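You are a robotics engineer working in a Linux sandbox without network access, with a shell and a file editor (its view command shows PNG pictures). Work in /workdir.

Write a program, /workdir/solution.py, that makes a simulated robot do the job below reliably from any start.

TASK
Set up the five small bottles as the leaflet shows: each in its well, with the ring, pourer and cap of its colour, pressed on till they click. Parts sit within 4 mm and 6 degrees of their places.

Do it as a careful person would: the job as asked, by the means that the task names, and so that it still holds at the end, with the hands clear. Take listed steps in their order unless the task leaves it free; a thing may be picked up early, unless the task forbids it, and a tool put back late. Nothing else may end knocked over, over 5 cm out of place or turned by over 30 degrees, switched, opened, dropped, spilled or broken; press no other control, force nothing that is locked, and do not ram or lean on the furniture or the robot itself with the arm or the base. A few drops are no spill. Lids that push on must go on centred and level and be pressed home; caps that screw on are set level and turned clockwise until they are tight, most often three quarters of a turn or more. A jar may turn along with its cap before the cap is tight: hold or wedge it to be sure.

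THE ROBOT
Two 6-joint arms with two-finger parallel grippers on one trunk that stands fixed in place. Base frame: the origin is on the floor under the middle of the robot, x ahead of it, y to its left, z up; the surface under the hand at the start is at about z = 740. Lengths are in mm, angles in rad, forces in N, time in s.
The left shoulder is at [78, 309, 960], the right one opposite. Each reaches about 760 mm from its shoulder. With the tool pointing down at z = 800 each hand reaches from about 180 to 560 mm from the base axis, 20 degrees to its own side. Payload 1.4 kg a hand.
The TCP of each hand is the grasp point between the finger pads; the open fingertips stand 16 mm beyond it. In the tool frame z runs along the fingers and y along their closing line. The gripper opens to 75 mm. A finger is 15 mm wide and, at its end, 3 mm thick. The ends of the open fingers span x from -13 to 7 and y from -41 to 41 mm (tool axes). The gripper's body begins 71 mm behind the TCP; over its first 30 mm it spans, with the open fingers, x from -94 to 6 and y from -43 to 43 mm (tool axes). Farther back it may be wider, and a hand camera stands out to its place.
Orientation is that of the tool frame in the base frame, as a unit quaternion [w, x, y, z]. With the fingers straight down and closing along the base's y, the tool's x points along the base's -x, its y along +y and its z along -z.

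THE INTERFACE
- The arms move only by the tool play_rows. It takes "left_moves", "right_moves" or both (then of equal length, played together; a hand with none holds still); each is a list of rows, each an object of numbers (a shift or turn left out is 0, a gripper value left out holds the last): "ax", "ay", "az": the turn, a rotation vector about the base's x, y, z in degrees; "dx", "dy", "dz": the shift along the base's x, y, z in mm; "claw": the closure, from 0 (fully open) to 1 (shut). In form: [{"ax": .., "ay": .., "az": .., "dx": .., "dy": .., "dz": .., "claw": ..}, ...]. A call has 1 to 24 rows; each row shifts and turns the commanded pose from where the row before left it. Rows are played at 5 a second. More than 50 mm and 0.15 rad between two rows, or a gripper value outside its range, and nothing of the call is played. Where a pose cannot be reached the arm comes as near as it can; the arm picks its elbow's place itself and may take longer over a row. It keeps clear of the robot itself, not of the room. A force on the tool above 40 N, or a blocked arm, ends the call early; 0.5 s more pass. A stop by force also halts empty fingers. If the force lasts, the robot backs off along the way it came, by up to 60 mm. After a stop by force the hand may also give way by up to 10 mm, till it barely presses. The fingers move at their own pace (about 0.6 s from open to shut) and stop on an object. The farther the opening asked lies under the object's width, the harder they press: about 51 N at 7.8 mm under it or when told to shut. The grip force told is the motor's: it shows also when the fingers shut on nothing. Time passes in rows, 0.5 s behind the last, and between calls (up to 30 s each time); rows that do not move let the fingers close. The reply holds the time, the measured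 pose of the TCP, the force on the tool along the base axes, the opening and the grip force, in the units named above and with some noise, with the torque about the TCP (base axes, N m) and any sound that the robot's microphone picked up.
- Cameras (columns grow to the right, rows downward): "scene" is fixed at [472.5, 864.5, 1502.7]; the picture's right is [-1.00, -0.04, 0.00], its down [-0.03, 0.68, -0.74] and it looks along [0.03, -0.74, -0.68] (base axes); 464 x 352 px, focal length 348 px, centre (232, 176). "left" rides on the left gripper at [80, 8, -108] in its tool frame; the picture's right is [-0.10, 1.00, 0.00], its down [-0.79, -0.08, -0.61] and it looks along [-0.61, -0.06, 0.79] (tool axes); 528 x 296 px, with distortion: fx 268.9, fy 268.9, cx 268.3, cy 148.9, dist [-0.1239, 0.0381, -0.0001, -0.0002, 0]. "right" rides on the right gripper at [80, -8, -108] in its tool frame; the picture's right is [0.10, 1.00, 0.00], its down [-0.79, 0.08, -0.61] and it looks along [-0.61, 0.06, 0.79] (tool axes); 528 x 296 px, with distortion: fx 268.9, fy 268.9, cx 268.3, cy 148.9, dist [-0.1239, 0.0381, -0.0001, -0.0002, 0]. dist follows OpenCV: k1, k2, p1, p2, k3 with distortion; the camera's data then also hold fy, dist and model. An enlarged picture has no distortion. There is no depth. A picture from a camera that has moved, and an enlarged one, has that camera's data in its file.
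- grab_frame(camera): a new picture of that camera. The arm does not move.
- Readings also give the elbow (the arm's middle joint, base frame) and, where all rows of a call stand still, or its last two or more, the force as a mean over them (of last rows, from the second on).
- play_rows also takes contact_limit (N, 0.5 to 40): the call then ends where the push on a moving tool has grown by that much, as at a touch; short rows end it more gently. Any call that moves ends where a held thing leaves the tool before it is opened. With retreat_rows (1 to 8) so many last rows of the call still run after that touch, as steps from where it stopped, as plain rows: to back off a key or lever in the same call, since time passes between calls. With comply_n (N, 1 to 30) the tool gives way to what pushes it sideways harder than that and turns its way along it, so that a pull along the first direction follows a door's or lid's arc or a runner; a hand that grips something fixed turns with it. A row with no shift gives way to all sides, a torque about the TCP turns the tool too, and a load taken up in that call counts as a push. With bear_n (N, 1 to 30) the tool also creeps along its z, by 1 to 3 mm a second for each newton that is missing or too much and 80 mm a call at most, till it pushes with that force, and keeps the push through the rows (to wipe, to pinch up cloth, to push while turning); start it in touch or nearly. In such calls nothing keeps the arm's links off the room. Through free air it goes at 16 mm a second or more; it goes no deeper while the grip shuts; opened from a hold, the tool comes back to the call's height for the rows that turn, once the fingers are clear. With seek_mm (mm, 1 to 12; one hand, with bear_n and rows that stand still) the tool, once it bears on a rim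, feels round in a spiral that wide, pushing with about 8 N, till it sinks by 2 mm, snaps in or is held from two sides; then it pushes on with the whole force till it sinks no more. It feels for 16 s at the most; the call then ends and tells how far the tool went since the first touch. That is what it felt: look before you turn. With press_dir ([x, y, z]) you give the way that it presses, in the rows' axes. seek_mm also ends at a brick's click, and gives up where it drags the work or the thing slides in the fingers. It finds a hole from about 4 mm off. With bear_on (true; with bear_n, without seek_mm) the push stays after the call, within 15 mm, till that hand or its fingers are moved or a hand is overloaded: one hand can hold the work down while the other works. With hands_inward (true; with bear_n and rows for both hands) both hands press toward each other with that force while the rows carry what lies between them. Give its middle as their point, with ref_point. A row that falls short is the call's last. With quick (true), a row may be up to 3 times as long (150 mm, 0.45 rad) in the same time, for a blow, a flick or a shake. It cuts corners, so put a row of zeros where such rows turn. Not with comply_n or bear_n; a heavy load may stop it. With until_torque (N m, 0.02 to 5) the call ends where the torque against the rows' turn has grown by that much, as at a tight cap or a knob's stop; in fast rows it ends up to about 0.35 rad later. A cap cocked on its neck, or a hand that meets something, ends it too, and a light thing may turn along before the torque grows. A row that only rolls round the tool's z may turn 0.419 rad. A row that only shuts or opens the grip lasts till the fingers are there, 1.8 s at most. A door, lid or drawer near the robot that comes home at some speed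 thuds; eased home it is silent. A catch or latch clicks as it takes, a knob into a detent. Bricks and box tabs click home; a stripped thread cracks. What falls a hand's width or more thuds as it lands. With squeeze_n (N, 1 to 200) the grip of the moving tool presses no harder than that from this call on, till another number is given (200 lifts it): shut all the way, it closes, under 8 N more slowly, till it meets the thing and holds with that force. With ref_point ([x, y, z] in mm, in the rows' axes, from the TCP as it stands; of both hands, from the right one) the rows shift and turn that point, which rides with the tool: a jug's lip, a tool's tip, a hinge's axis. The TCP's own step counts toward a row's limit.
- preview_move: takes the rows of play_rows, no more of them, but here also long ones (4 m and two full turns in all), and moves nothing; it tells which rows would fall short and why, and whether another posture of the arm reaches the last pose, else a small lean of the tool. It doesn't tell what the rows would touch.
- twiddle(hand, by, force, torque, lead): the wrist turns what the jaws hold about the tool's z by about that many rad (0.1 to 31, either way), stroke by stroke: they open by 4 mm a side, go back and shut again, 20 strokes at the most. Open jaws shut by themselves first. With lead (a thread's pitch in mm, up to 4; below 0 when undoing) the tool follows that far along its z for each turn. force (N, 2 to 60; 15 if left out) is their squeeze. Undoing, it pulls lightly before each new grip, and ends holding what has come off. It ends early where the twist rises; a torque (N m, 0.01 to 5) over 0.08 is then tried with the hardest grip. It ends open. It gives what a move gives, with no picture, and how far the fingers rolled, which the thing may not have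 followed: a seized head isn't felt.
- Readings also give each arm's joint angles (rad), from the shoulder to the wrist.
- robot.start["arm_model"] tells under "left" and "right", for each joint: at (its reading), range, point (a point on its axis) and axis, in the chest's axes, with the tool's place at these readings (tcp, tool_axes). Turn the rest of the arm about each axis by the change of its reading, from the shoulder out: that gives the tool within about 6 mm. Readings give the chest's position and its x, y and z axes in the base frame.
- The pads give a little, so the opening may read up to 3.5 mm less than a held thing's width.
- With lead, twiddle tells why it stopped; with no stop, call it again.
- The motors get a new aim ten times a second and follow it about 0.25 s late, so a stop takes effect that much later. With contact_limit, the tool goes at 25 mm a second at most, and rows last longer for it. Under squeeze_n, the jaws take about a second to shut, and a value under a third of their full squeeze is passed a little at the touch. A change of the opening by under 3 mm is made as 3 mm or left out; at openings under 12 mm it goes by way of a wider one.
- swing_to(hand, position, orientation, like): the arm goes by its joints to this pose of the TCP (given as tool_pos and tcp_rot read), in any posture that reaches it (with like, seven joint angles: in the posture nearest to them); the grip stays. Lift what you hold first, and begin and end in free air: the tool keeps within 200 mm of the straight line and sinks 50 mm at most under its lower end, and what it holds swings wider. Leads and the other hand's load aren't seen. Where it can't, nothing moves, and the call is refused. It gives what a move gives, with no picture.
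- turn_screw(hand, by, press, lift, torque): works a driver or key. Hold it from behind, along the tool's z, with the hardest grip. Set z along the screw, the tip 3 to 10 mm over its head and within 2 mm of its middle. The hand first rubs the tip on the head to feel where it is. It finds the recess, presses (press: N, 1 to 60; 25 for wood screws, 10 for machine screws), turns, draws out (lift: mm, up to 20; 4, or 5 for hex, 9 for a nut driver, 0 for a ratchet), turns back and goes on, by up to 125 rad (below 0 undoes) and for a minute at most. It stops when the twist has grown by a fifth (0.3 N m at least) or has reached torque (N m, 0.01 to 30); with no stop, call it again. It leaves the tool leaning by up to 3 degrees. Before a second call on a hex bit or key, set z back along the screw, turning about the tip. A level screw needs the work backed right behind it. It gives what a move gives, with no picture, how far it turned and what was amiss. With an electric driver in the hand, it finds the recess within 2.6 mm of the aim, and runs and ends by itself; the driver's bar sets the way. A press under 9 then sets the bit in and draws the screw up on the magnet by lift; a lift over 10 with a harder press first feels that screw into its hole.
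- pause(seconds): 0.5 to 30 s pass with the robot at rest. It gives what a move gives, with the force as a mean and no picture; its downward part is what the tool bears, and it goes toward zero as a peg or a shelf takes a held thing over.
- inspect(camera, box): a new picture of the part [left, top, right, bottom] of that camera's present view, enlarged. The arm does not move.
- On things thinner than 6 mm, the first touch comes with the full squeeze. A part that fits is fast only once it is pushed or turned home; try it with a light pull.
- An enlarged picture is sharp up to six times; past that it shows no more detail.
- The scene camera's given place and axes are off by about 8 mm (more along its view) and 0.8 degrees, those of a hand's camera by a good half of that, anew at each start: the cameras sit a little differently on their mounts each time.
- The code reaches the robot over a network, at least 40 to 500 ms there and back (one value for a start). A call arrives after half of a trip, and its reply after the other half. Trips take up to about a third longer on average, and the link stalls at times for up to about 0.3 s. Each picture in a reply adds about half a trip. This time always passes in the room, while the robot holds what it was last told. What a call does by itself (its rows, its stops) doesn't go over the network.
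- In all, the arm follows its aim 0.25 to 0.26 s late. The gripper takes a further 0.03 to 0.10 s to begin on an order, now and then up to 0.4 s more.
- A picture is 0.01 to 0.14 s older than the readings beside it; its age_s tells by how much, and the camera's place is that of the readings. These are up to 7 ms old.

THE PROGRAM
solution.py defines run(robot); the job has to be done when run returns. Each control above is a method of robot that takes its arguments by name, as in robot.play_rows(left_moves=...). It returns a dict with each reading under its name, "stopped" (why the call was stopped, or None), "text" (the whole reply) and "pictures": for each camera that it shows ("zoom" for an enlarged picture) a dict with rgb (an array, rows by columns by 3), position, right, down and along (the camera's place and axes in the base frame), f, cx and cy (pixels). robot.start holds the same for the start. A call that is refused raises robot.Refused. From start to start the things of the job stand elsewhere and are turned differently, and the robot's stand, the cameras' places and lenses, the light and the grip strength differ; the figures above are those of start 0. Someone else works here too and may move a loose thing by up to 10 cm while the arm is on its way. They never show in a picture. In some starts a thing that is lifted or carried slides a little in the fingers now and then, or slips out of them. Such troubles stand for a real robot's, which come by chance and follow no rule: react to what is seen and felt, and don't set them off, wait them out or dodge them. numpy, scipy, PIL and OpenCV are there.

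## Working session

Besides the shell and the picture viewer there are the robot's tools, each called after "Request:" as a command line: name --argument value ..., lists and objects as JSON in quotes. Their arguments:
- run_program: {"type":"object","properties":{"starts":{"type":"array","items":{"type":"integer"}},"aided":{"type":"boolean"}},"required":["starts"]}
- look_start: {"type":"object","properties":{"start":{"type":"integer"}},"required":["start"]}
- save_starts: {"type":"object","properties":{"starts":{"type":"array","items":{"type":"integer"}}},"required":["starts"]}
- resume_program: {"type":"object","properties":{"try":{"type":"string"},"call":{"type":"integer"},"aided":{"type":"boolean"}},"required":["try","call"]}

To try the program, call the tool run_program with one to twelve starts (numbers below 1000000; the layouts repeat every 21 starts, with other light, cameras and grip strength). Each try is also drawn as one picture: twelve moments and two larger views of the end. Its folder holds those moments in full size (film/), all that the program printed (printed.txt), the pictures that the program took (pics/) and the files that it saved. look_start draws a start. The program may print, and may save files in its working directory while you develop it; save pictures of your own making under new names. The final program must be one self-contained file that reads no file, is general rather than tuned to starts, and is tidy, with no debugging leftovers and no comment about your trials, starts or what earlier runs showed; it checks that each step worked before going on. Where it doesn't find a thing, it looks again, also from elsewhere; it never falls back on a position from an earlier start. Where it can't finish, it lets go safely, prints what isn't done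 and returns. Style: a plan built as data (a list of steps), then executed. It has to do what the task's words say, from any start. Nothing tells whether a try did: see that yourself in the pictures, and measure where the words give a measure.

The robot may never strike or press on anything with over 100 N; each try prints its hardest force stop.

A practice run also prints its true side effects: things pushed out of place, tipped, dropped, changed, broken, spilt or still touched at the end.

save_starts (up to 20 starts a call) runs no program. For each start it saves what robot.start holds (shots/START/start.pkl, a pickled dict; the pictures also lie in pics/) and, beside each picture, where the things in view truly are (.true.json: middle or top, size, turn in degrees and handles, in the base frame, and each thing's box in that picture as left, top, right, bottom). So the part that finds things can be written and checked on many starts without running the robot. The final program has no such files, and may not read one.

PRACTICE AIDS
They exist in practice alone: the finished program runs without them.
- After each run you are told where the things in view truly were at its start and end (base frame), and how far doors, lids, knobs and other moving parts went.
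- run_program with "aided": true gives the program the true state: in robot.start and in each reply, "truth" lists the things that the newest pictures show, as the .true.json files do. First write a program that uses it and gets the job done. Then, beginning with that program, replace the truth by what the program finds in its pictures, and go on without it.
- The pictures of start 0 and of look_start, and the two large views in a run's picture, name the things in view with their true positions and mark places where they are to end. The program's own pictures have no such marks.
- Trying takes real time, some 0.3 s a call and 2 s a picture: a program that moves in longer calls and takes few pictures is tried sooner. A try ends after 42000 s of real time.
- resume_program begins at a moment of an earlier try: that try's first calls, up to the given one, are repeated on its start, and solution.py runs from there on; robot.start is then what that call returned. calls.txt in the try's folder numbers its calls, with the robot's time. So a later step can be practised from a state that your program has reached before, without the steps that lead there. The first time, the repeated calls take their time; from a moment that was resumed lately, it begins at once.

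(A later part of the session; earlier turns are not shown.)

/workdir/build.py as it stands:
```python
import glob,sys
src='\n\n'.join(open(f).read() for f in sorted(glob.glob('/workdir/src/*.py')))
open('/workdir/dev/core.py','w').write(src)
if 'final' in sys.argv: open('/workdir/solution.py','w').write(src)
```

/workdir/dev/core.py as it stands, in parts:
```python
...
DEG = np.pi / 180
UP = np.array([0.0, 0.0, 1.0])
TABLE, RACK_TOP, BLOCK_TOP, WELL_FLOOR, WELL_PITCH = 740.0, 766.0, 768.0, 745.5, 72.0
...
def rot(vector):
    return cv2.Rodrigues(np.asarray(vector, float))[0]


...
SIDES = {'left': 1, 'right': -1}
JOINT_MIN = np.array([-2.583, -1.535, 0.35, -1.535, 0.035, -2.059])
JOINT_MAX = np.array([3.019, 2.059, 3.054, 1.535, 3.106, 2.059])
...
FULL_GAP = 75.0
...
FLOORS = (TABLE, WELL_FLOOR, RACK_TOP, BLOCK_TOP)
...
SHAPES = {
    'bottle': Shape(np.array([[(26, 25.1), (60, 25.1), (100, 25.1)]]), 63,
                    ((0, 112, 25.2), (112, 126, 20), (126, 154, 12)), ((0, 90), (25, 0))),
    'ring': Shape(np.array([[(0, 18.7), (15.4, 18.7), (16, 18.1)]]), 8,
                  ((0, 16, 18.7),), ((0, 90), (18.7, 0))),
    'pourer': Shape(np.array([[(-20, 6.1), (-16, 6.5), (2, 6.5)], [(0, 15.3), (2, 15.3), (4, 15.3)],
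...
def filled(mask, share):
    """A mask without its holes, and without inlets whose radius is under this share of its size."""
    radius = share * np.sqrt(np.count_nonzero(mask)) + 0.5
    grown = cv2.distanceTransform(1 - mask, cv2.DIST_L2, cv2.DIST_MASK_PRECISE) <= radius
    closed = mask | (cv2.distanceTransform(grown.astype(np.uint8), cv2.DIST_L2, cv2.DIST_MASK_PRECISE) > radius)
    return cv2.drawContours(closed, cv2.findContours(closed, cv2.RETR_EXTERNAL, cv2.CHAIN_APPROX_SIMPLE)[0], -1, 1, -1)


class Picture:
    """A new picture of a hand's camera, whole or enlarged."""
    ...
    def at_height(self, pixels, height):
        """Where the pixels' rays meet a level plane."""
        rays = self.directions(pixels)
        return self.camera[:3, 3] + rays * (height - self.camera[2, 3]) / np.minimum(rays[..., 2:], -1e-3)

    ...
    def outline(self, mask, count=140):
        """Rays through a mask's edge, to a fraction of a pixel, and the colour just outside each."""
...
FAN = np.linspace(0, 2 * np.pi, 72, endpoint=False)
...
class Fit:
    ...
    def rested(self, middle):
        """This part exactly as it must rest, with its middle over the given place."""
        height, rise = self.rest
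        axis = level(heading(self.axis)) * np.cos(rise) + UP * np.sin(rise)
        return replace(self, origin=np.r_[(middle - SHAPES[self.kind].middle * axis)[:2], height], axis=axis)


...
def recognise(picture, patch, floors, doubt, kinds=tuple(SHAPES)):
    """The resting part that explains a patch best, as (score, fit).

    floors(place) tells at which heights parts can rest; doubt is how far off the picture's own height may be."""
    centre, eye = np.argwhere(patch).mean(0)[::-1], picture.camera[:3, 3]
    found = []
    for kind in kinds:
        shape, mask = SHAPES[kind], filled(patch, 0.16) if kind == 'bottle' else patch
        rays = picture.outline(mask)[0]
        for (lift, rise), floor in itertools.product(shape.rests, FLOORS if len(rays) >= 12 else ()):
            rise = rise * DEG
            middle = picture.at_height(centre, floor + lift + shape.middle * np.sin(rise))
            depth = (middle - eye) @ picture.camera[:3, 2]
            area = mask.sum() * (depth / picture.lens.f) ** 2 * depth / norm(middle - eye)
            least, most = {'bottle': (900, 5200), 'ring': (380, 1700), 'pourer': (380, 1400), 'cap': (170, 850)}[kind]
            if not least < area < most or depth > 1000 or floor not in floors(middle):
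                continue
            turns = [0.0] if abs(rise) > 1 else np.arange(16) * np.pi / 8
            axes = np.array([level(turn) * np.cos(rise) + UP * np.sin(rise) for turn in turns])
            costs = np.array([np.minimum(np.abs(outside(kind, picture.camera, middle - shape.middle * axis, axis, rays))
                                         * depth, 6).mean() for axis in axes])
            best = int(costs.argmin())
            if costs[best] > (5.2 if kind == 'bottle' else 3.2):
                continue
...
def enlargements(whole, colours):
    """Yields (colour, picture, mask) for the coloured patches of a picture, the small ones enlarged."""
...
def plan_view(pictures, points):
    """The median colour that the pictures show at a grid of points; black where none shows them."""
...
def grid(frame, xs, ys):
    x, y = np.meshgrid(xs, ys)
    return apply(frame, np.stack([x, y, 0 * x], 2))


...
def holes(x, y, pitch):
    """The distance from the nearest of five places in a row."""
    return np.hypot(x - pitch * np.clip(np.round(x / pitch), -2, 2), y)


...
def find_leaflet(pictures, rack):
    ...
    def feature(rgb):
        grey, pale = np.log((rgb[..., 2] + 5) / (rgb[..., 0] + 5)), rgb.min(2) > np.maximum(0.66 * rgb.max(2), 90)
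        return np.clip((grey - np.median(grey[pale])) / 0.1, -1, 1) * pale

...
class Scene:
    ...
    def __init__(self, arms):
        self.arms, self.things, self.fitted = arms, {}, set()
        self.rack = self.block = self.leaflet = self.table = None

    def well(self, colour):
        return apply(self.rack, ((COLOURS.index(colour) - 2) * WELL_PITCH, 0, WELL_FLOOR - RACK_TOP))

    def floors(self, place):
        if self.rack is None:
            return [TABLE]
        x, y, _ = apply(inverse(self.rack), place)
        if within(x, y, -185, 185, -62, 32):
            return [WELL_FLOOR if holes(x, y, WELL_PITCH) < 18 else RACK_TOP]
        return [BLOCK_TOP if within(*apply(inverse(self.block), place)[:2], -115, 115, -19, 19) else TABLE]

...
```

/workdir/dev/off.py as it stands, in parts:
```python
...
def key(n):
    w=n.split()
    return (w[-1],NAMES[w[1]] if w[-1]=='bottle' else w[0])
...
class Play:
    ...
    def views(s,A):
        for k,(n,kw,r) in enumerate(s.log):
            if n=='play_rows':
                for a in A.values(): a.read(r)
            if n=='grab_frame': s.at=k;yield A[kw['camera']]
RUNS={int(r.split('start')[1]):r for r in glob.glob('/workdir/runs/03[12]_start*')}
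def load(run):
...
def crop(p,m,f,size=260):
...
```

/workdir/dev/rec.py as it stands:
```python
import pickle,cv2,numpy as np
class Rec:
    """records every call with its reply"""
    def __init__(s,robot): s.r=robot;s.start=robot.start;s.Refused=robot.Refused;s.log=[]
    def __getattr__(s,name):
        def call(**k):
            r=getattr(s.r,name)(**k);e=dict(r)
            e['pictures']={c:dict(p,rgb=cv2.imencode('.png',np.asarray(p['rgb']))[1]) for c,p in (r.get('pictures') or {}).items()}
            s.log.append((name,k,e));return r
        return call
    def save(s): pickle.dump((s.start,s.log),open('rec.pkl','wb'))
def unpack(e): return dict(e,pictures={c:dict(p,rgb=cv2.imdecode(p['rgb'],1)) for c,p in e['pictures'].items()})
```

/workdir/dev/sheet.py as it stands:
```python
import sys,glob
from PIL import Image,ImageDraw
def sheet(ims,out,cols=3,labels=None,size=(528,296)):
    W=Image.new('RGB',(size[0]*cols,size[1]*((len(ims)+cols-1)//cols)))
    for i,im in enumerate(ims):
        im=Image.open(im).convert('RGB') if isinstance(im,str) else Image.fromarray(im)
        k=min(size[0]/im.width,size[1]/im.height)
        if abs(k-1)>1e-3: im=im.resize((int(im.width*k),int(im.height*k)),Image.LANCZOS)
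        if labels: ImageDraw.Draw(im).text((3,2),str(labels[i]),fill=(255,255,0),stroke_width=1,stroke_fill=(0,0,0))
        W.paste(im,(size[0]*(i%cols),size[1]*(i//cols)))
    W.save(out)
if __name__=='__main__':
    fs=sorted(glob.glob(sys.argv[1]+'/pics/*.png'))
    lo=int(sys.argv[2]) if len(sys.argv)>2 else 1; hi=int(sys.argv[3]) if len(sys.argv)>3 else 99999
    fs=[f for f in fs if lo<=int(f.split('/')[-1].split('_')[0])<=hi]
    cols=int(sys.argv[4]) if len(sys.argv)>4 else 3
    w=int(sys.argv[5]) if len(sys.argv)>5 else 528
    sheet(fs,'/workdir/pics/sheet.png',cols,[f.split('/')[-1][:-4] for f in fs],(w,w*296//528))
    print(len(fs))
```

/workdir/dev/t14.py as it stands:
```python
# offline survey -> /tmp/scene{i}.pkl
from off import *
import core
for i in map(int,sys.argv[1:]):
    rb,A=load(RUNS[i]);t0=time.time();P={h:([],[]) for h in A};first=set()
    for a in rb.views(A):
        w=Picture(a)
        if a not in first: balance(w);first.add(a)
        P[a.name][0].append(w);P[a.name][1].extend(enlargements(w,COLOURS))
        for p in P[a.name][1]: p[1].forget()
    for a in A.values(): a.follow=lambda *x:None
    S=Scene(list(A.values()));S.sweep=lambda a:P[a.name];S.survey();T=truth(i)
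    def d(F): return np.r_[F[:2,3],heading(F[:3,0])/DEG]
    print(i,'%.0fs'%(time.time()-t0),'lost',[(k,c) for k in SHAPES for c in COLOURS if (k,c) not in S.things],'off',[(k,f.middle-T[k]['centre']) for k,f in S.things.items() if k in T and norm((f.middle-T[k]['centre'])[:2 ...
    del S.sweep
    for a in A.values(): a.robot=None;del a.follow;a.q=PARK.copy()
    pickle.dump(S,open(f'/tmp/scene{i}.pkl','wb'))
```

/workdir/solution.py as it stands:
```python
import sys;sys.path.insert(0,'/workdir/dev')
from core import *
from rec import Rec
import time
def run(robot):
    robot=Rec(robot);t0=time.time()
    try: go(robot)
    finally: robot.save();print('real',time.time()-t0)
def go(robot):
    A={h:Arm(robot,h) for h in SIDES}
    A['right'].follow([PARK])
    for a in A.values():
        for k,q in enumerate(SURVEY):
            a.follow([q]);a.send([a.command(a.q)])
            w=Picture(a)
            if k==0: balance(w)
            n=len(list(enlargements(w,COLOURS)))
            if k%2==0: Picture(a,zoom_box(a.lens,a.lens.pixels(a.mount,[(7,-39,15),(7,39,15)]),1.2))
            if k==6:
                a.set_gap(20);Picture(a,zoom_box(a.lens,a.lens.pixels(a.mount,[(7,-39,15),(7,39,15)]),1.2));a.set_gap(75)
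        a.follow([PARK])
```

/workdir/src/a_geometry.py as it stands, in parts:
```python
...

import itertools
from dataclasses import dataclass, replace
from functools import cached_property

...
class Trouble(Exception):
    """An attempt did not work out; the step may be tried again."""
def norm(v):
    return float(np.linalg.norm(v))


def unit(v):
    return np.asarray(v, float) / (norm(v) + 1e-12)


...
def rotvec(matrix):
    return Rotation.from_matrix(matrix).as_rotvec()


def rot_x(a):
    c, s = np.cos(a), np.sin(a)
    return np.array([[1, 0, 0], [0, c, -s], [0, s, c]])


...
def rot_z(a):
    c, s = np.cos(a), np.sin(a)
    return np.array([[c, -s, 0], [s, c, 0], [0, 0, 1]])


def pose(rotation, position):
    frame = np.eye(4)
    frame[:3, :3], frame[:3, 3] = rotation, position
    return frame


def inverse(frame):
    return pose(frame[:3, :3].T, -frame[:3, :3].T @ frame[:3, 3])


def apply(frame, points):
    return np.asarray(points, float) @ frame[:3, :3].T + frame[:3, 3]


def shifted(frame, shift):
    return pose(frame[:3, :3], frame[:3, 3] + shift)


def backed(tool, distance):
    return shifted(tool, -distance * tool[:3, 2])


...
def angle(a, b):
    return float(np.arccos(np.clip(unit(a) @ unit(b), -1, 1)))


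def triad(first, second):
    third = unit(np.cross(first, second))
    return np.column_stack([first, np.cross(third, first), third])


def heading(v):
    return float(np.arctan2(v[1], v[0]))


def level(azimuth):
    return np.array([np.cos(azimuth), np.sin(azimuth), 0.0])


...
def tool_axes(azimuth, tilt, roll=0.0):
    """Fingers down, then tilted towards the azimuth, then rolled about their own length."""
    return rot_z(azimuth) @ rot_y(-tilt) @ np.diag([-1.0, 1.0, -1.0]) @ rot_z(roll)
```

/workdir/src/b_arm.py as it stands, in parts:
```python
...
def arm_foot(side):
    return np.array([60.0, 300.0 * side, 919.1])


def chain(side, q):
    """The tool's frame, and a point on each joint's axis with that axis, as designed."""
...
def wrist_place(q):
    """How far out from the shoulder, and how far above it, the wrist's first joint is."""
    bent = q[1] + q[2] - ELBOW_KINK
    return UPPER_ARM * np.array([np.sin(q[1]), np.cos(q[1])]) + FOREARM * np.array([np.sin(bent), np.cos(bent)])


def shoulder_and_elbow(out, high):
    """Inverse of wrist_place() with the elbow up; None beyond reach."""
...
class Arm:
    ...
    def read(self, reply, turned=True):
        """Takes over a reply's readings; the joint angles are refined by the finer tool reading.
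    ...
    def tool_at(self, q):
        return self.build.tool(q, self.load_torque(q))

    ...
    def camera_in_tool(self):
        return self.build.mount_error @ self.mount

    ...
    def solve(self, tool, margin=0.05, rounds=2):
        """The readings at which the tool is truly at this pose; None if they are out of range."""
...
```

View /workdir/pics/sheet.png

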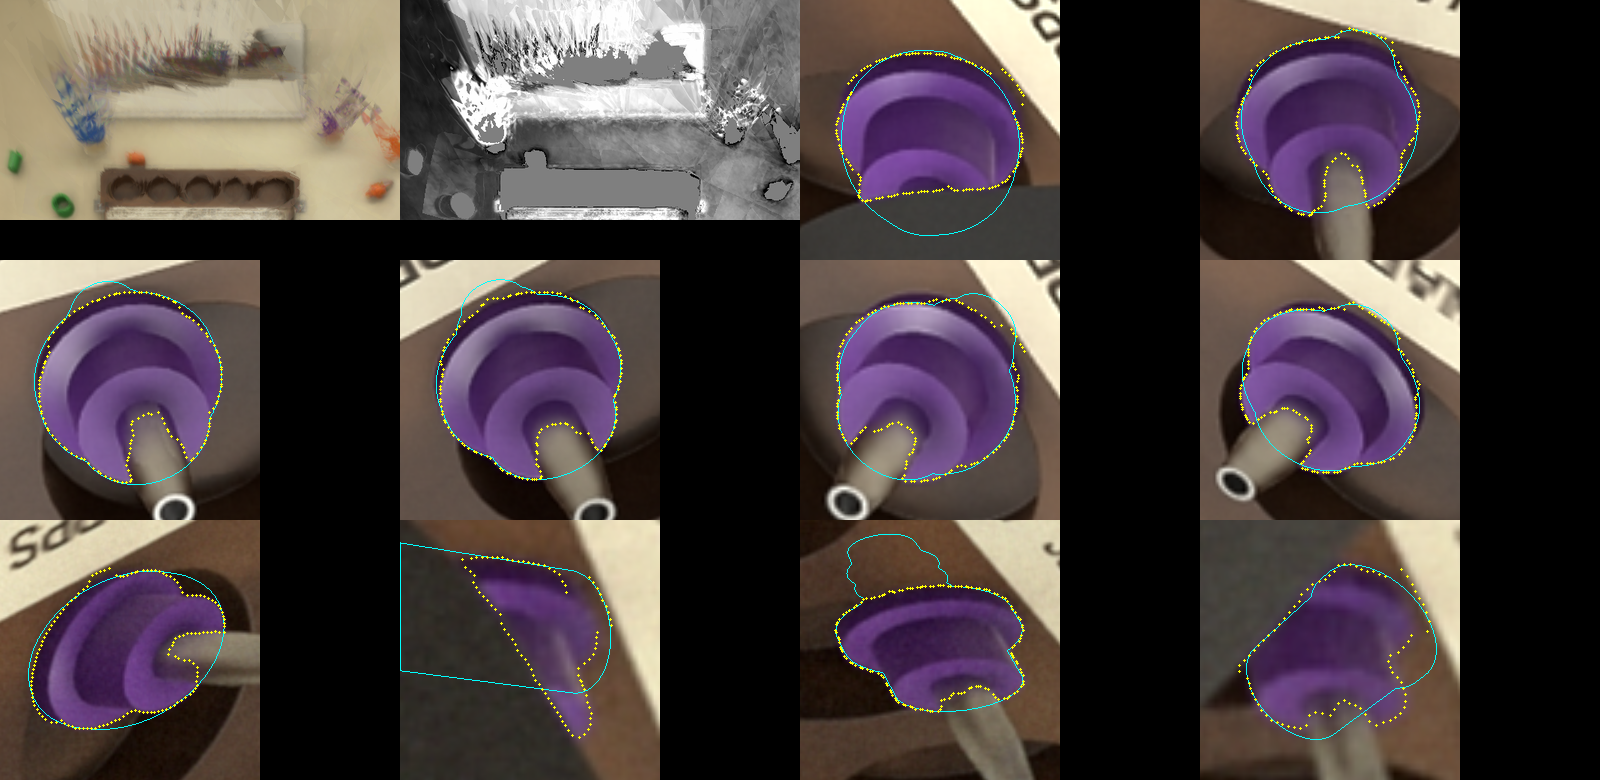

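```bash
cd /workdir; cat > dev/ed.py <<'E'
def sub(f,a,b,n=1):
    f='/workdir/src/'+{'a':'a_geometry','b':'b_arm','c':'c_vision','d':'d_scene','e':'e_planning','f':'f_skills','g':'g_job'}[f]+'.py'
    s=open(f).read();assert s.count(a)>=1,(f,a);assert n==0 or s.count(a)==n,(s.count(a),a);open(f,'w').write(s.replace(a,b))
def span(f,a,b,new):
    f='/workdir/src/'+{'a':'a_geometry','b':'b_arm','c':'c_vision','d':'d_scene','e':'e_planning','f':'f_skills','g':'g_job'}[f]+'.py'
    s=open(f).read();assert s.count(a)==1,(s.count(a),a);i=s.index(a);j=len(s) if b is None else s.index(b,i+1);open(f,'w').write(s[:i]+new+s[j:])
E
python3 - <<'E'
import sys;sys.path.insert(0,'dev')
from ed import *
sub('c','''    for kind in kinds:
        shape, mask = SHAPES[kind], filled(patch, 0.16) if kind == 'bottle' else patch
        rays = picture.outline(mask)[0]
        for (lift, rise), floor in itertools.product(shape.rests, FLOORS if len(rays) >= 12 else ()):
            rise = rise * DEG
            middle''','''    for kind in kinds:
        shape = SHAPES[kind]
        for (lift, rise), floor in itertools.product(shape.rests, FLOORS):
            inlets = 0.16 if kind == 'bottle' else 0.25 if (kind, rise) == ('pourer', 90) else 0     # of print or spout
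            if inlets not in outlines:
                mask = filled(patch, inlets) if inlets else patch
                outlines[inlets] = mask, picture.outline(mask)[0]
            (mask, rays), rise = outlines[inlets], rise * DEG
            middle''')
sub('c',"    found = []\n    for kind in kinds","    found, outlines = [], {}\n    for kind in kinds")
sub('c',"if not least < area < most or depth > 1000 or floor not in floors(middle):","if len(rays) < 12 or not least < area < most or depth > 1000 or floor not in floors(middle):")
sub('d',"[WELL_FLOOR if holes(x, y, WELL_PITCH) < 18 else RACK_TOP]","[WELL_FLOOR, RACK_TOP] if holes(x, y, WELL_PITCH) < 30 else [RACK_TOP]")
sub('d',"        return np.clip((grey - np.median(grey[pale])) / 0.1, -1, 1) * pale","        return np.interp(grey - np.median(grey[pale]), (-0.1, 0.08, 0.17, 0.24), (-1, 1, 1, 0)) * pale")
E
cat > src/e_planning.py <<'E'
# ---------------------------------------------------------------- room to move


def finger_balls():
    balls = []
    for z, count in ((14.3, 3), (9, 3), (2, 3), (-7, 3), (-18, 4), (-31, 4), (-46, 5), (-63, 6)):
        radius, heel = np.interp(z, (-71, 16), (8, 1.7)), np.interp(z, (-71, 0, 16), (-94, -13, -2))
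        balls += [(x, radius, z, radius) for x in np.linspace(heel + radius, 7 - radius, count)]
    return np.array(balls)


# The hand as balls (x, y, z, radius) in the tool's frame.
FINGER = finger_balls()
PALM = np.array([(x, y, -86, 15) for x in (-79, -56, -32, -9) for y in (-28, 0, 28)]
                + [(x, y, -76, 5) for x in (-89, -44, 1) for y in (-38, 38)]
                + [(-44, 0, -125, 34), (-44, 0, -166, 38), (25, 0, -115, 14), (55, 0, -120, 14)])
MARGIN = 22.0


def hand_balls(arm, gap):
    finger = FINGER + (0, gap / 2, 0, 0)
    return np.vstack([finger, finger * (1, -1, 1, 1), PALM, (92, 9 * arm.side, -124, 22)])


def part_balls(fit):
    across = triad(fit.axis, (0.31, 0.53, 0.79))
    circle = np.outer(np.cos(FAN[::9]), across[:, 1]) + np.outer(np.sin(FAN[::9]), across[:, 2])
    points = np.vstack([fit.origin + height * fit.axis + (radius - 1) * circle for low, high, radius in SHAPES[fit.kind].solid
                        for height in np.linspace(low + 1, high - 1, 2 + int((high - low) / 25))])
    return np.c_[points, np.ones(len(points))]


class Space:
    """The furniture as boxes and the parts as cylinders."""

    def __init__(self, scene, things):
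        self.boxes = [(inverse(frame), np.array(low, float), np.array(high, float)) for frame, low, high in (
            (scene.rack, (-190, -67, -26), (190, 37, 0)), (scene.rack, (-210, -30, -26), (210, 0, -20)),
            (scene.block, (-120, -24, -28), (120, 24, 0)), (np.eye(4), (-80, -440, 805), (162, 440, 885)),
            (scene.leaflet @ pose(rot_x(-25 * DEG), 0), (-220, -5, -50), (220, 150, 305)))]
        columns = [(arm_foot(side), UP, -40, 90, 50) for side in SIDES.values()]
        solids = columns + [(fit.origin, fit.axis, *solid) for fit in things for solid in SHAPES[fit.kind].solid]
        origins, self.axes, low, high, self.radii = map(np.array, zip(*solids))
        self.centres, self.halves = origins + self.axes * (low + high)[:, None] / 2, (high - low) / 2

    def distance(self, points):
        """From each point to the nearest thing but the table, as far as it matters."""
        reach = (self.halves + self.radii + 80)[:, None]
        near = np.all((self.centres > points.min(0) - reach) & (self.centres < points.max(0) + reach), axis=1)
        offsets = points[:, None] - self.centres[near]
        along = np.einsum('pck,ck->pc', offsets, self.axes[near])
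        out = np.sqrt(np.maximum(np.einsum('pck,pck->pc', offsets, offsets) - along ** 2, 0)) - self.radii[near]
        along = np.abs(along) - self.halves[near]
        result = (np.hypot(np.maximum(out, 0), np.maximum(along, 0)) + np.minimum(np.maximum(out, along), 0)).min(1, initial=200)
        for frame, low, high in self.boxes:
            local = apply(frame, points)
            beyond = np.maximum(low - local, local - high)
            result = np.minimum(result, np.linalg.norm(np.maximum(beyond, 0), axis=1) + np.minimum(beyond.max(1), 0))
        return result

    def room(self, arm, postures, gap, held=None):
        """How far the arm, its hand and what that holds are from everything, at each posture."""
        balls = hand_balls(arm, gap) if held is None else np.vstack([hand_balls(arm, gap), part_balls(held)])
        radii = np.r_[balls[:, 3], 42, 38, 38, 38]
        allowance = np.where(radii < 2, 6.0, 0.0)       # Fingertips have to come close to the table.
        points = []
        for q in postures:
            elbow, wrist = chain(arm.side, q)[1][2:4]
            points.append(np.vstack([apply(arm.tool_at(q), balls[:, :3]), np.linspace(wrist, elbow, 5)[:4]]))
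        points = np.array(points)
        distances = self.distance(points.reshape(-1, 3)).reshape(len(points), -1)
        return (np.minimum(distances, points[..., 2] - TABLE + allowance) - radii).min(1)

    def route(self, arm, goal):
        """Postures that take the arm to a goal: directly, or else over the things, no higher than needed."""
        def climb(q, top):
            out, high = wrist_place(q)
            steps = [q]
            for height in np.linspace(high, top, 2 + int((top - high) / 40))[1:]:
                limit = max(500, np.hypot(out, high) - 0.1)
                shoulder, elbow = shoulder_and_elbow(min(out, np.sqrt(limit ** 2 - height ** 2)), height)
                pitch = np.clip(q[1:4].sum() - shoulder - elbow, JOINT_MIN[3], max(JOINT_MAX[3] - 0.04, q[3]))
                steps.append(np.r_[q[0], shoulder, elbow, pitch, q[4:]])
            return steps

        found, base = [], max(wrist_place(arm.q)[1], wrist_place(goal)[1])
        for top in [None] + [top for top in base + np.array([0, 25, 50, 80, 115, 155, 200, 250]) if top < 460]:
            corners = [arm.q, goal] if top is None else climb(arm.q, top) + climb(goal, top)[::-1]
            path = np.vstack([corners[0]] + [np.linspace(a, b, 2 + int(np.abs(b - a).max() / 0.035))[1:]
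                                             for a, b in zip(corners, corners[1:])])
            steps = np.r_[0, np.linalg.norm(np.diff([chain(arm.side, q)[0][:3, 3] for q in path], axis=0), axis=1)]
            gone, room = np.cumsum(steps), self.room(arm, path, arm.gap, arm.held)
            wanted = np.minimum(MARGIN, np.minimum(room[0] + 0.25 * gone, room[-1] + 0.25 * (gone[-1] - gone))) - 1
            if room.min() > min(room[0], room[-1], 3) - 1:
                found.append((np.maximum(wanted - room, 0) ** 2 @ steps + 0.5 * gone[-1], len(found), path[1:]))
                if np.all(room >= wanted):
                    break
        if not found:
            raise Trouble(f'the {arm.name} arm has no free way')
        return min(found)[2]


# ---------------------------------------------------------------- ways to hold a part

@dataclass(frozen=True)
class Grip:
    kind: str
    slant: float        # degrees from the part's axis to the hand; 0 is from above, under 0 is back to front
    height: float       # where on that axis the pads bear
    width: float
    cost: float = 0.0
    fits: bool = False  # whether the part can be put in its place like this
    depth: float = 7.0  # how far beyond the TCP the axis passes

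    @property
    def held(self):
        axis = -np.array([np.sin(self.slant * DEG), 0, np.cos(self.slant * DEG)])
        return Fit(self.kind, self.depth * UP - self.height * axis, axis)


def off_flange(slant):
    """How far from a pourer's flange the pads have to bear so that the fingers stay clear of it."""
    return 2.3 + 7 * abs(np.sin(slant * DEG)) + 10 * abs(np.cos(slant * DEG))


GRIPS = ([Grip('bottle', slant, 144, 24, abs(slant - 50) / 30, True, 4) for slant in (30, 40, 50, 60, 70)]
         + [Grip('bottle', slant, 68, 50, 3, depth=2) for slant in (57, 90, 120, -90, -120)]
         + [Grip('ring', slant, 12.5, 37.4, abs(slant - 35) / 40, slant >= 20) for slant in (-35, -20, 0, 10, 20, 30, 40, 48)]
         + [Grip('ring', slant, 12, 37.4, 3, True) for slant in (62, 80)]
         + [Grip('pourer', slant, 4 + off_flange(slant), 21.6, cost, slant < 100, depth) for slant, cost, depth in (
             (25, 1, 9), (40, 1, 8), (74, 0.4, 8), (81, 0, 7), (90, 0.4, 7), (98, 1, 8), (108, 0.5, 8), (128, 1.5, 10.5))]
         + [Grip('pourer', -slant, -off_flange(slant), 16.4, cost) for slant, cost in ((60, 1), (80, 0.6), (108, 0.5), (130, 0.6))]
         + [Grip('cap', slant, 19, 16.8, cost, 0 < slant < 100, depth) for slant, cost, depth in (
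             (25, 1, 7), (40, 1, 7), (62, 0.4, 10), (72, 0, 10), (82, 0.2, 10), (92, 0.8, 10), (112, 0.4, 11), (130, 1, 12),
             (-55, 1, 12), (-72, 0.4, 11), (-92, 0.3, 10), (-116, 0.4, 10))])


@dataclass(frozen=True)
class Seat:
    """How a part goes into its place. Heights are those of its origin."""
    height: float       # when it is home
    mouth: float        # when it first meets the well or the bottle
    guide: str          # the part below, by which it is lined up
    stand_off: float    # how far back the hand has to be to see that guide
    lean: float = 0.0   # towards the arm, so that its near edge goes in first
    offset: float = 0.0 # outwards, at the first touch


SEATS = {'bottle': Seat(WELL_FLOOR, RACK_TOP, None, 0, 8 * DEG, 2.5),
         'ring': Seat(871.5, 899.5, 'bottle', 70, 8 * DEG, -1.5),
         'pourer': Seat(899.5, 919.5, 'ring', 35),
         'cap': Seat(916.5, 940.5, 'pourer', 35)}
WEIGHTS = {'bottle': 3.5}
RELAY_COST = 4.0
APPROACH = 32.0


def tool_for(held, origin, axis, side):
    """The tool pose that puts a held part at this origin and axis, with the fingers closing along side."""
    turn = triad(axis, side) @ triad(held.axis, (0, 1, 0)).T
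    return pose(turn, origin - turn @ held.origin)


def strain(q):
    """How awkward a posture is: stretched, twisted, or near the end of a joint's range."""
    slack = np.minimum(q - JOINT_MIN, JOINT_MAX - q).min()
    return (max(norm(wrist_place(q)) - 480, 0) / 30) ** 2 + (q[4] - np.pi / 2) ** 2 + 0.15 * q[5] ** 2 + max(0.15 - slack, 0) * 8


def squeeze(room, wanted=8.0):
    return np.inf if room < -0.5 else (max(wanted - room, 0) / 4) ** 2


@dataclass
class Hold:
    """A hand at a part, for taking it or for leaving it."""
    cost: float
    arm: Arm = None
    tool: np.ndarray = None
    gap: float = None
    grip: Grip = None

    def __bool__(self):
        return bool(np.isfinite(self.cost))


def cheapest(holds):
    return min(holds, key=lambda hold: hold.cost, default=Hold(np.inf))


def tools_at(arm, held, fit, pivot, loose):
    """Yields (cost, tool) for the ways to hold a part as given. If loose, a lying part may
    also be met a little askew, about the pivot's height; closing the fingers puts it right."""
    if abs(fit.axis[2]) > 0.75:
        azimuth = heading(fit.origin - arm_foot(arm.side))
        for turn in np.arange(-135, 136, 15) * DEG:
            yield 0.0, tool_for(held, fit.origin, fit.axis, level(azimuth + turn + np.pi / 2))
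        return
    point = fit.origin + pivot * fit.axis
    skews = (0, 18, -18, 34, -34) if loose and fit.kind != 'bottle' else (0,)
    for skew, lean, sign in itertools.product(skews, (0, 10, -10), (1, -1)):
        axis = rot_z(skew * DEG) @ fit.axis
        tool = tool_for(held, point - pivot * axis, axis, rot(axis * lean * DEG) @ np.cross(UP, axis) * sign)
        if tool[2, 2] < -0.5:
            yield 2.5 * (skew / 18) ** 2 + abs(lean) / 6, backed(tool, abs(lean) / 5)


def best_hold(space, arm, held, fit, width, pivot, loose=False, near=None, limit=np.inf):
    """The best way for a hand to come to a part, or to leave it, with its fingers open."""
    reachable = []
    for cost, tool in tools_at(arm, held, fit, pivot, loose):
        q = arm.solve(tool) if cost < limit and (near is None or angle(tool[:3, 1], near[:3, 1]) < 1) else None
        if q is not None:
            reachable.append((cost + strain(q), len(reachable), tool, q))
    best = Hold(np.inf)
    for cost, _, tool, q in sorted(reachable):
        if cost >= min(best.cost, limit):
            break
        postures = [q] + [arm.solve(backed(tool, share * APPROACH), 0.01) for share in (0.4, 1)]
        for play, narrow in ((18, 0), (11, 0.3), (6.5, 1)) if all(p is not None for p in postures) else ():
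            room = space.room(arm, postures, width + play).min()
            best = cheapest([best, Hold(cost + narrow + squeeze(room, 6), arm, tool, width + play)])
            if room > 6 or room < -7:
                break
    return best


def leaning(arm, tool, origin, lean):
    """A tool pose turned about a point so that what is upright leans towards the arm."""
    turn = rot(np.cross(level(heading(apply(tool, (-44, 0, -166.3)) - arm_foot(arm.side))), UP) * lean)
    return pose(turn, origin - turn @ origin) @ tool


class Planner:
    """Chooses hands, grips and resting places for one part, among the other things."""

    def __init__(self, scene, key, later=None):
        self.scene, self.key, self.seat = scene, key, SEATS[key[0]]
        self.space = scene.space(key)
        self.later = self.space if later is None else later      # the things as they are when it is fitted
        self.place = scene.place(key)
        self.grips = [grip for grip in GRIPS if grip.kind == key[0]]
        self.seatings = {}

    def hover(self, arm, tool, origin, height):
        """The tool's pose before the part goes in, from its pose with the part at home at origin."""
        outward = level(heading(origin - arm_foot(arm.side)))
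        lift = self.seat.mouth - self.seat.height + height
        return shifted(leaning(arm, tool, origin, self.seat.lean), lift * UP + self.seat.offset * outward)

    def seating(self, arm, held, width):
        """The best way for a hand that holds the part like this to put it in its place."""
        origin, holds = self.place.origin, []
        azimuth = heading(origin - arm_foot(arm.side))
        for turn in np.array([0, 12, -12, 24, -24, 36, -36]) * DEG:
            tool = tool_for(held, origin, UP, level(azimuth + turn + np.pi / 2))
            hover = self.hover(arm, tool, origin, 12)
            postures = [arm.solve(frame, 0.04) for frame in (
                tool, backed(tool, APPROACH), hover, shifted(hover, -self.seat.stand_off * level(azimuth)))]
            if all(q is not None for q in postures):
                cost = max(map(strain, postures)) + 2 * turn ** 2
                if cost < cheapest(holds).cost:
                    room = self.later.room(arm, postures, width + 14).min()
                    holds.append(Hold(cost + squeeze(room, 10), arm, tool, width + 14))
        return cheapest(holds)

    def grasp(self, arm, grip, fit, space=None, **options):
        hold = best_hold(space or self.space, arm, grip.held, fit, grip.width, grip.height, **options)
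        return replace(hold, cost=hold.cost + grip.cost + self.scene.failures[self.key, arm, grip], grip=grip)

    def direct(self, fit, space=None):
        """The best grasp from which the part can go straight to its place."""
        best = Hold(np.inf)
        for arm, grip in itertools.product(self.scene.arms, sorted(self.grips, key=lambda grip: grip.cost)):
            if grip.fits and grip.cost < best.cost:
                if (arm, grip) not in self.seatings:
                    self.seatings[arm, grip] = self.seating(arm, grip.held, grip.width).cost
                extra = self.seatings[arm, grip]
                if extra + grip.cost < best.cost:
                    hold = self.grasp(arm, grip, fit, space, limit=best.cost - extra - grip.cost)
                    best = cheapest([best, replace(hold, cost=hold.cost + extra)])
        return best

    def grasps(self, fit, space=None):
        """All grasps of the part, best first."""
        holds = [self.grasp(arm, grip, fit, space, loose=True) for arm in self.scene.arms for grip in self.grips]
        return sorted(filter(None, holds), key=lambda hold: hold.cost)

    @cached_property
    def stages(self):
        """Free places on the table, each with the part resting there and what fitting it from there costs."""
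        kind, (xs, ys, edge) = self.key[0], self.scene.table.T
        spots = np.c_[xs, ys, np.full(len(xs), TABLE + 10)]
        free = np.minimum(self.space.distance(spots), self.later.distance(spots))
        need = {'bottle': 25, 'ring': 19, 'pourer': 35, 'cap': 16}[kind]
        costs = (np.maximum(need + 35 - free, 0) / 16) ** 2 + (np.maximum(need + 65 - edge, 0) / 22) ** 2
        costs[(free < need + 8) | (edge < need + 20)] = np.inf
        reach = np.array([np.linalg.norm(spots[:, :2] - arm_foot(arm.side)[:2], axis=1) for arm in self.scene.arms])
        order = costs + ((reach.max(0) - 400).clip(0) / 110) ** 2 + ((reach.min(0) - 380) / 110) ** 2
        chosen = []
        for index in np.argsort(order):
            if len(chosen) < 9 and np.isfinite(order[index]) and all(norm(spots[index] - spots[k]) > 55 for k in chosen):
                chosen.append(index)
        lift, rise = SHAPES[kind].rests[0]
        stages = []
        for index in chosen:
            azimuth = heading(spots[index] - arm_foot(1))
            for turn in [0] if rise == 90 else np.array([0, 35, -35, 70, -70, 105]) * DEG:
                fit = Fit(kind, spots[index], level(azimuth + turn), rest=(TABLE + lift, rise * DEG)).rested(spots[index])
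                stages.append([costs[index], fit, None])
        return stages

    def staging(self, arm, held, width):
        """The best place for a hand to leave the part so that it can be fitted from there: (hold, resting part)."""
        best, resting = Hold(np.inf), None
        for stage in self.stages:
            cost, fit, onward = stage
            if cost >= best.cost:
                continue
            if fit.kind == 'pourer' and 0 < -held.axis[0] < -1.3 * held.axis[2]:
                fit = replace(fit, rest=(TABLE + 14, 24 * DEG)).rested(fit.middle)    # on its stopper and flange
            hold = best_hold(self.space, arm, held, fit, width, 0, limit=best.cost - cost)
            if hold.cost + cost < best.cost:
                if onward is None:
                    onward = stage[2] = min(self.direct(stage[1], self.later).cost, 3 * RELAY_COST)
                if hold.cost + cost + onward < best.cost:
                    best, resting = replace(hold, cost=hold.cost + cost + onward), fit
        return best, resting

    def relay(self, fit, limit=np.inf):
        """The best grasp for moving the part to a better place first."""
        best = Hold(np.inf)
        for hold in self.grasps(fit)[:6]:
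            if hold.cost < min(best.cost, limit):
                onward = self.staging(hold.arm, hold.grip.held, hold.grip.width)[0].cost
                best = cheapest([best, replace(hold, cost=hold.cost + onward)])
        return best

    def viewing(self, arm, fit, tool):
        """A posture near a tool pose from which the hand's camera has a free view of the part."""
        camera, found = arm.camera_in_tool[:3, 3], []
        azimuth = heading(fit.origin - arm_foot(arm.side))
        far = 260 if fit.kind == 'bottle' else 205
        turns = [rot(np.cross(UP, level(azimuth)) * pitch * DEG) @ tool[:3, :3] for pitch in (0, 18, -18, 36)]
        turns += [tool_axes(azimuth + yaw * DEG, tilt * DEG) for yaw in (0, 30, -30) for tilt in (-20, 0, 20, 40, 60)]
        options = [(norm(rotvec(turn @ tool[:3, :3].T)) * 2 + extra / 60 + (ray != 22) * 0.3, turn, extra, ray * DEG)
                   for turn in turns for extra in (0, 50, 110) for ray in (22, 17)]
        for cost, turn, extra, ray in sorted(options, key=lambda option: option[0]):
            if found and cost > min(found)[0]:
                break
            spot = camera * (1, 0, 1) + (far + extra) * np.array([-np.sin(ray), 0, np.cos(ray)])
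            frame = pose(turn, fit.middle - turn @ spot)
            q = arm.solve(frame)
            room = -np.inf if q is None else min(self.space.room(arm, [q], FULL_GAP)[0],
                                                 Space(self.scene, [fit]).room(arm, [q], FULL_GAP)[0])
            if room > 8:
                shares = np.linspace(0.15, 0.9, 14)
                sight = self.space.distance(fit.middle + np.outer(shares, apply(frame, camera) - fit.middle))
                hidden = np.maximum((1 - shares) * (35 if fit.kind == 'bottle' else 18) - sight, 0).max()
                flat = max(turn[2] @ unit(spot - camera) + 0.4, 0) if fit.origin[2] < 800 else 0
                found.append((cost + hidden / 5 + squeeze(room, 20) / 3 + 3 * flat + 0.3 * strain(q), len(found), q))
        if not found:
            raise Trouble(f'the {arm.name} hand can get no view of it')
        return min(found)[2]
E
python3 - <<'E'
import sys;sys.path.insert(0,'dev')
from ed import *
sub('a',"import itertools\n","import itertools\nfrom collections import Counter\n")
sub('d',"        self.rack = self.block = self.leaflet = self.table = None\n","        self.rack = self.block = self.leaflet = self.table = None\n        self.failures = Counter()\n")
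sub('d','''    def floors(self, place):''','''    def place(self, key):
        """A part as it stands when it is fitted."""
        kind, colour = key
        below = self.things['bottle', colour].origin if ('bottle', colour) in self.fitted else self.well(colour)
        return Fit(kind, np.r_[below[:2], SEATS[kind].height], UP)

    def space(self, without=None):
        return Space(self, [fit for key, fit in self.things.items() if key != without])

    def floors(self, place):''')
E
python3 build.py; (python3 dev/t14.py 0 1 5 7 & python3 dev/t14.py 10 12 14 17; wait)
```

```text
10 15s lost [] off [] leaf [  0.68 157.98   1.43] table 3509 [(('pourer', 'purple'), (765.5, 1.5707963267948966))]
12 13s lost [] off [] leaf [  4.29 157.43   3.37] table 3878 []
14 14s lost [] off [] leaf [ -2.09 156.2    1.13] table 3416 []
17 14s lost [] off [] leaf [ -8.42 156.64   2.99] table 3534 []
0 16s lost [] off [] leaf [ -6.98 159.1    0.63] table 3074 []
1 15s lost [] off [] leaf [  9.62 159.29   0.51] table 3051 []
5 14s lost [] off [] leaf [-68.85 157.7    1.86] table 3378 []
7 13s lost [('ring', 'green')] off [] leaf [  2.59 157.31   1.63] table 3346 []
```

```bash
cd /workdir; cat > dev/t15.py <<'E'
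from off import *
ims=[]
for i in (5,14):
    S=pickle.load(open(f'/tmp/scene{i}.pkl','rb'));rb,A=load(RUNS[i]);W=[];first=set()
    for a,b in zip(A.values(),S.arms): a.build=b.build;a.gains=b.gains
    for a in rb.views(A):
        w=Picture(a);W.append(w)
        if i==14:
            for c,p,m in enlargements(w,['orange']):
                if norm(p.at_height(np.argwhere(m).mean(0)[::-1],770)-S.well('purple'))<50:
                    sc,f=recognise(p,m,S.floors,2.5);print(sc,f and (f.kind,f.origin-S.well('purple'),f.axis,f.misfit));ims.append(crop(p,m,f))
    if i==5:
        rgb=plan_view(W,grid(shifted(S.rack,-26*UP),np.arange(-400,400,5),np.arange(260,100,-15)))
        grey, pale = np.log((rgb[..., 2] + 5) / (rgb[..., 0] + 5)), rgb.min(2) > np.maximum(0.66 * rgb.max(2), 90)
        print(((grey-np.median(grey[pale]))*100*pale).astype(int)[:,::4])
        print(rgb[-6,::8].astype(int).T)
sheet(ims,'pics/sheet.png',6,size=(260,260))
E
python3 dev/t15.py
```

```text
[[ -7  -7  -8  -8  -8  -8  -1  -4   6   0   0   8   2   5  14   0   0   0   0   0   0   0   0   0   0   0   0   0   0   0   8  -1  -1  -2  -2  -2  -1   0   0   0]
 [ -7  -6  -7  -7  -8  -3  13  12   2   6  12   6   3   0   0   0   0   0   0   0   0   0   0  -1   1   0   0   2   0  10  11   0   0   0  -1   1   0  -1   0   0]
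 [ -7  -7  -7  -7  -8  -2   1   0  -2  25  11   5  -3  -4  -5   0   0   0   5  -2  -2   0   0   6   8   8   6   7   6   6   7   0   0   0   4   1   7   0   0   0]
 [ -7  -7  -7  -7  -6  -2  47  40  11  36   8   4  15   2   5   7   9   8   9   8   8   8  10   9   8   8   8   8   5   5  13   6  -2  -2   2   2   3   0   0   0]
 [ -7  -7  -7  -7  -7  -5   1  15  29  31  18   9   6   9   8  10   7   8   9   8   8   9   8   9  10  10   7   8   4   5   5  14  -2   0   3  -1   2  -2  -1  -1]
 [ -7  -7  -7  -7  -7  -7  20  23  16  17  17  11   5   4   6   8  10   7   7  10  10   7   6   7   8   8   7   6   7   4   6   0   3  -1   0  -1   2  -2   5  -2]
 [ -7  -7  -6  -7  -7  -6  -3   0  22   0  22  12   4   4   5   4   5   6   9   7   7   8   7   9   9   7   9   8   7   7   9  -3   0  11   0   1   0   4  -3  -3]
 [ -7  -7  -6  -7  -7  -7  -6   1   0   0  16   6   0  -4  -2  -2  -3  -1  -2  -1   0   0  -2  -1   0  -1  -1   0   0  -2   1  -1   4   0   0   3  -1 -10   0  -6]
 [ -7  -7  -7  -7  -6  -6  -6   1   0   0   0   0  -4  -4  -4  -4  -3  -3   0  -2   0  -1  -1   0  -1   0  -1   1   0   0  -2  -2  -2   0  -2   0  -3  -3   0   0]
 [ -6  -7  -6  -6  -5  -4  -5  -2   0   0   0  -1  -4  -4  -4  -3  -3  -1   0   0   0   0   0   0   0   1   0   1   1   0   0   0  -2   0   0  -3  -4  -2   0   0]
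 [ -6  -6  -6  -5  -4  -5  -5  -4  -3   4   0  -4  -3  -4  -4  -2  -1  -2  -1   0   1   1   0   0   0   2   0   1   2   0   0   0  -2  -7   0  -1  -1  -3 -10   0]]
[[175 176 178 130 142 150 194 195 199 198 201 202 202 203 196 178 156 129 173 177]
 [158 160 161 129 139 151 183 184 189 188 194 192 195 195 186 166 140 102 155 161]
 [121 122 123 120 126 135 153 155 166 161 167 162 165 165 159 142 121  97 133 140]]
0.45637481631338706 ('cap', array([-11.01,  12.04,   9.33]), array([ 0.82,  0.57, -0.03]), 0.5417867762123897)
0.7894258630656867 ('pourer', array([-10.3 ,  14.17,  23.88]), array([-0.  ,  0.01,  1.  ]), 0.29660038460181326)
0.44679849724001164 ('pourer', array([-18.96,  17.02,  35.36]), array([ 0.71, -0.63, -0.31]), 0.6769747912238206)
0.35416495412486454 ('ring', array([-23.41,  13.36,  39.52]), array([1. , 0.1, 0. ]), 0.680510001744516)
0.46085070585667626 ('pourer', array([ 1.56,  6.51, 19.99]), array([0., 0., 1.]), 0.6202800113752409)
0.23380314485524364 ('pourer', array([-14.34,  12.49,  36.23]), array([-0.32,  0.9 , -0.31]), 0.8146480969944014)
0.3878338502686363 ('pourer', array([ 0.08, -1.02, 15.81]), array([-0.38, -0.87, -0.31]), 0.6754250274541671)
0.4398491879365081 ('ring', array([-14.76,  13.07,  38.49]), array([ 0.02, -1.  , -0.  ]), 0.6251489051899374)
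0.48827495857267145 ('pourer', array([-19.17,   7.4 ,  35.75]), array([ 0.86,  0.41, -0.31]), 0.5731234687047323)
0.6862642437462826 ('pourer', array([-11.52,   6.71,  24.32]), array([-0.01, -0.  ,  1.  ]), 0.3918877558631178)
0.458849242662474 ('pourer', array([-15.37, -19.11,  35.68]), array([-0.54,  0.79, -0.3 ]), 0.6306682050762684)
```

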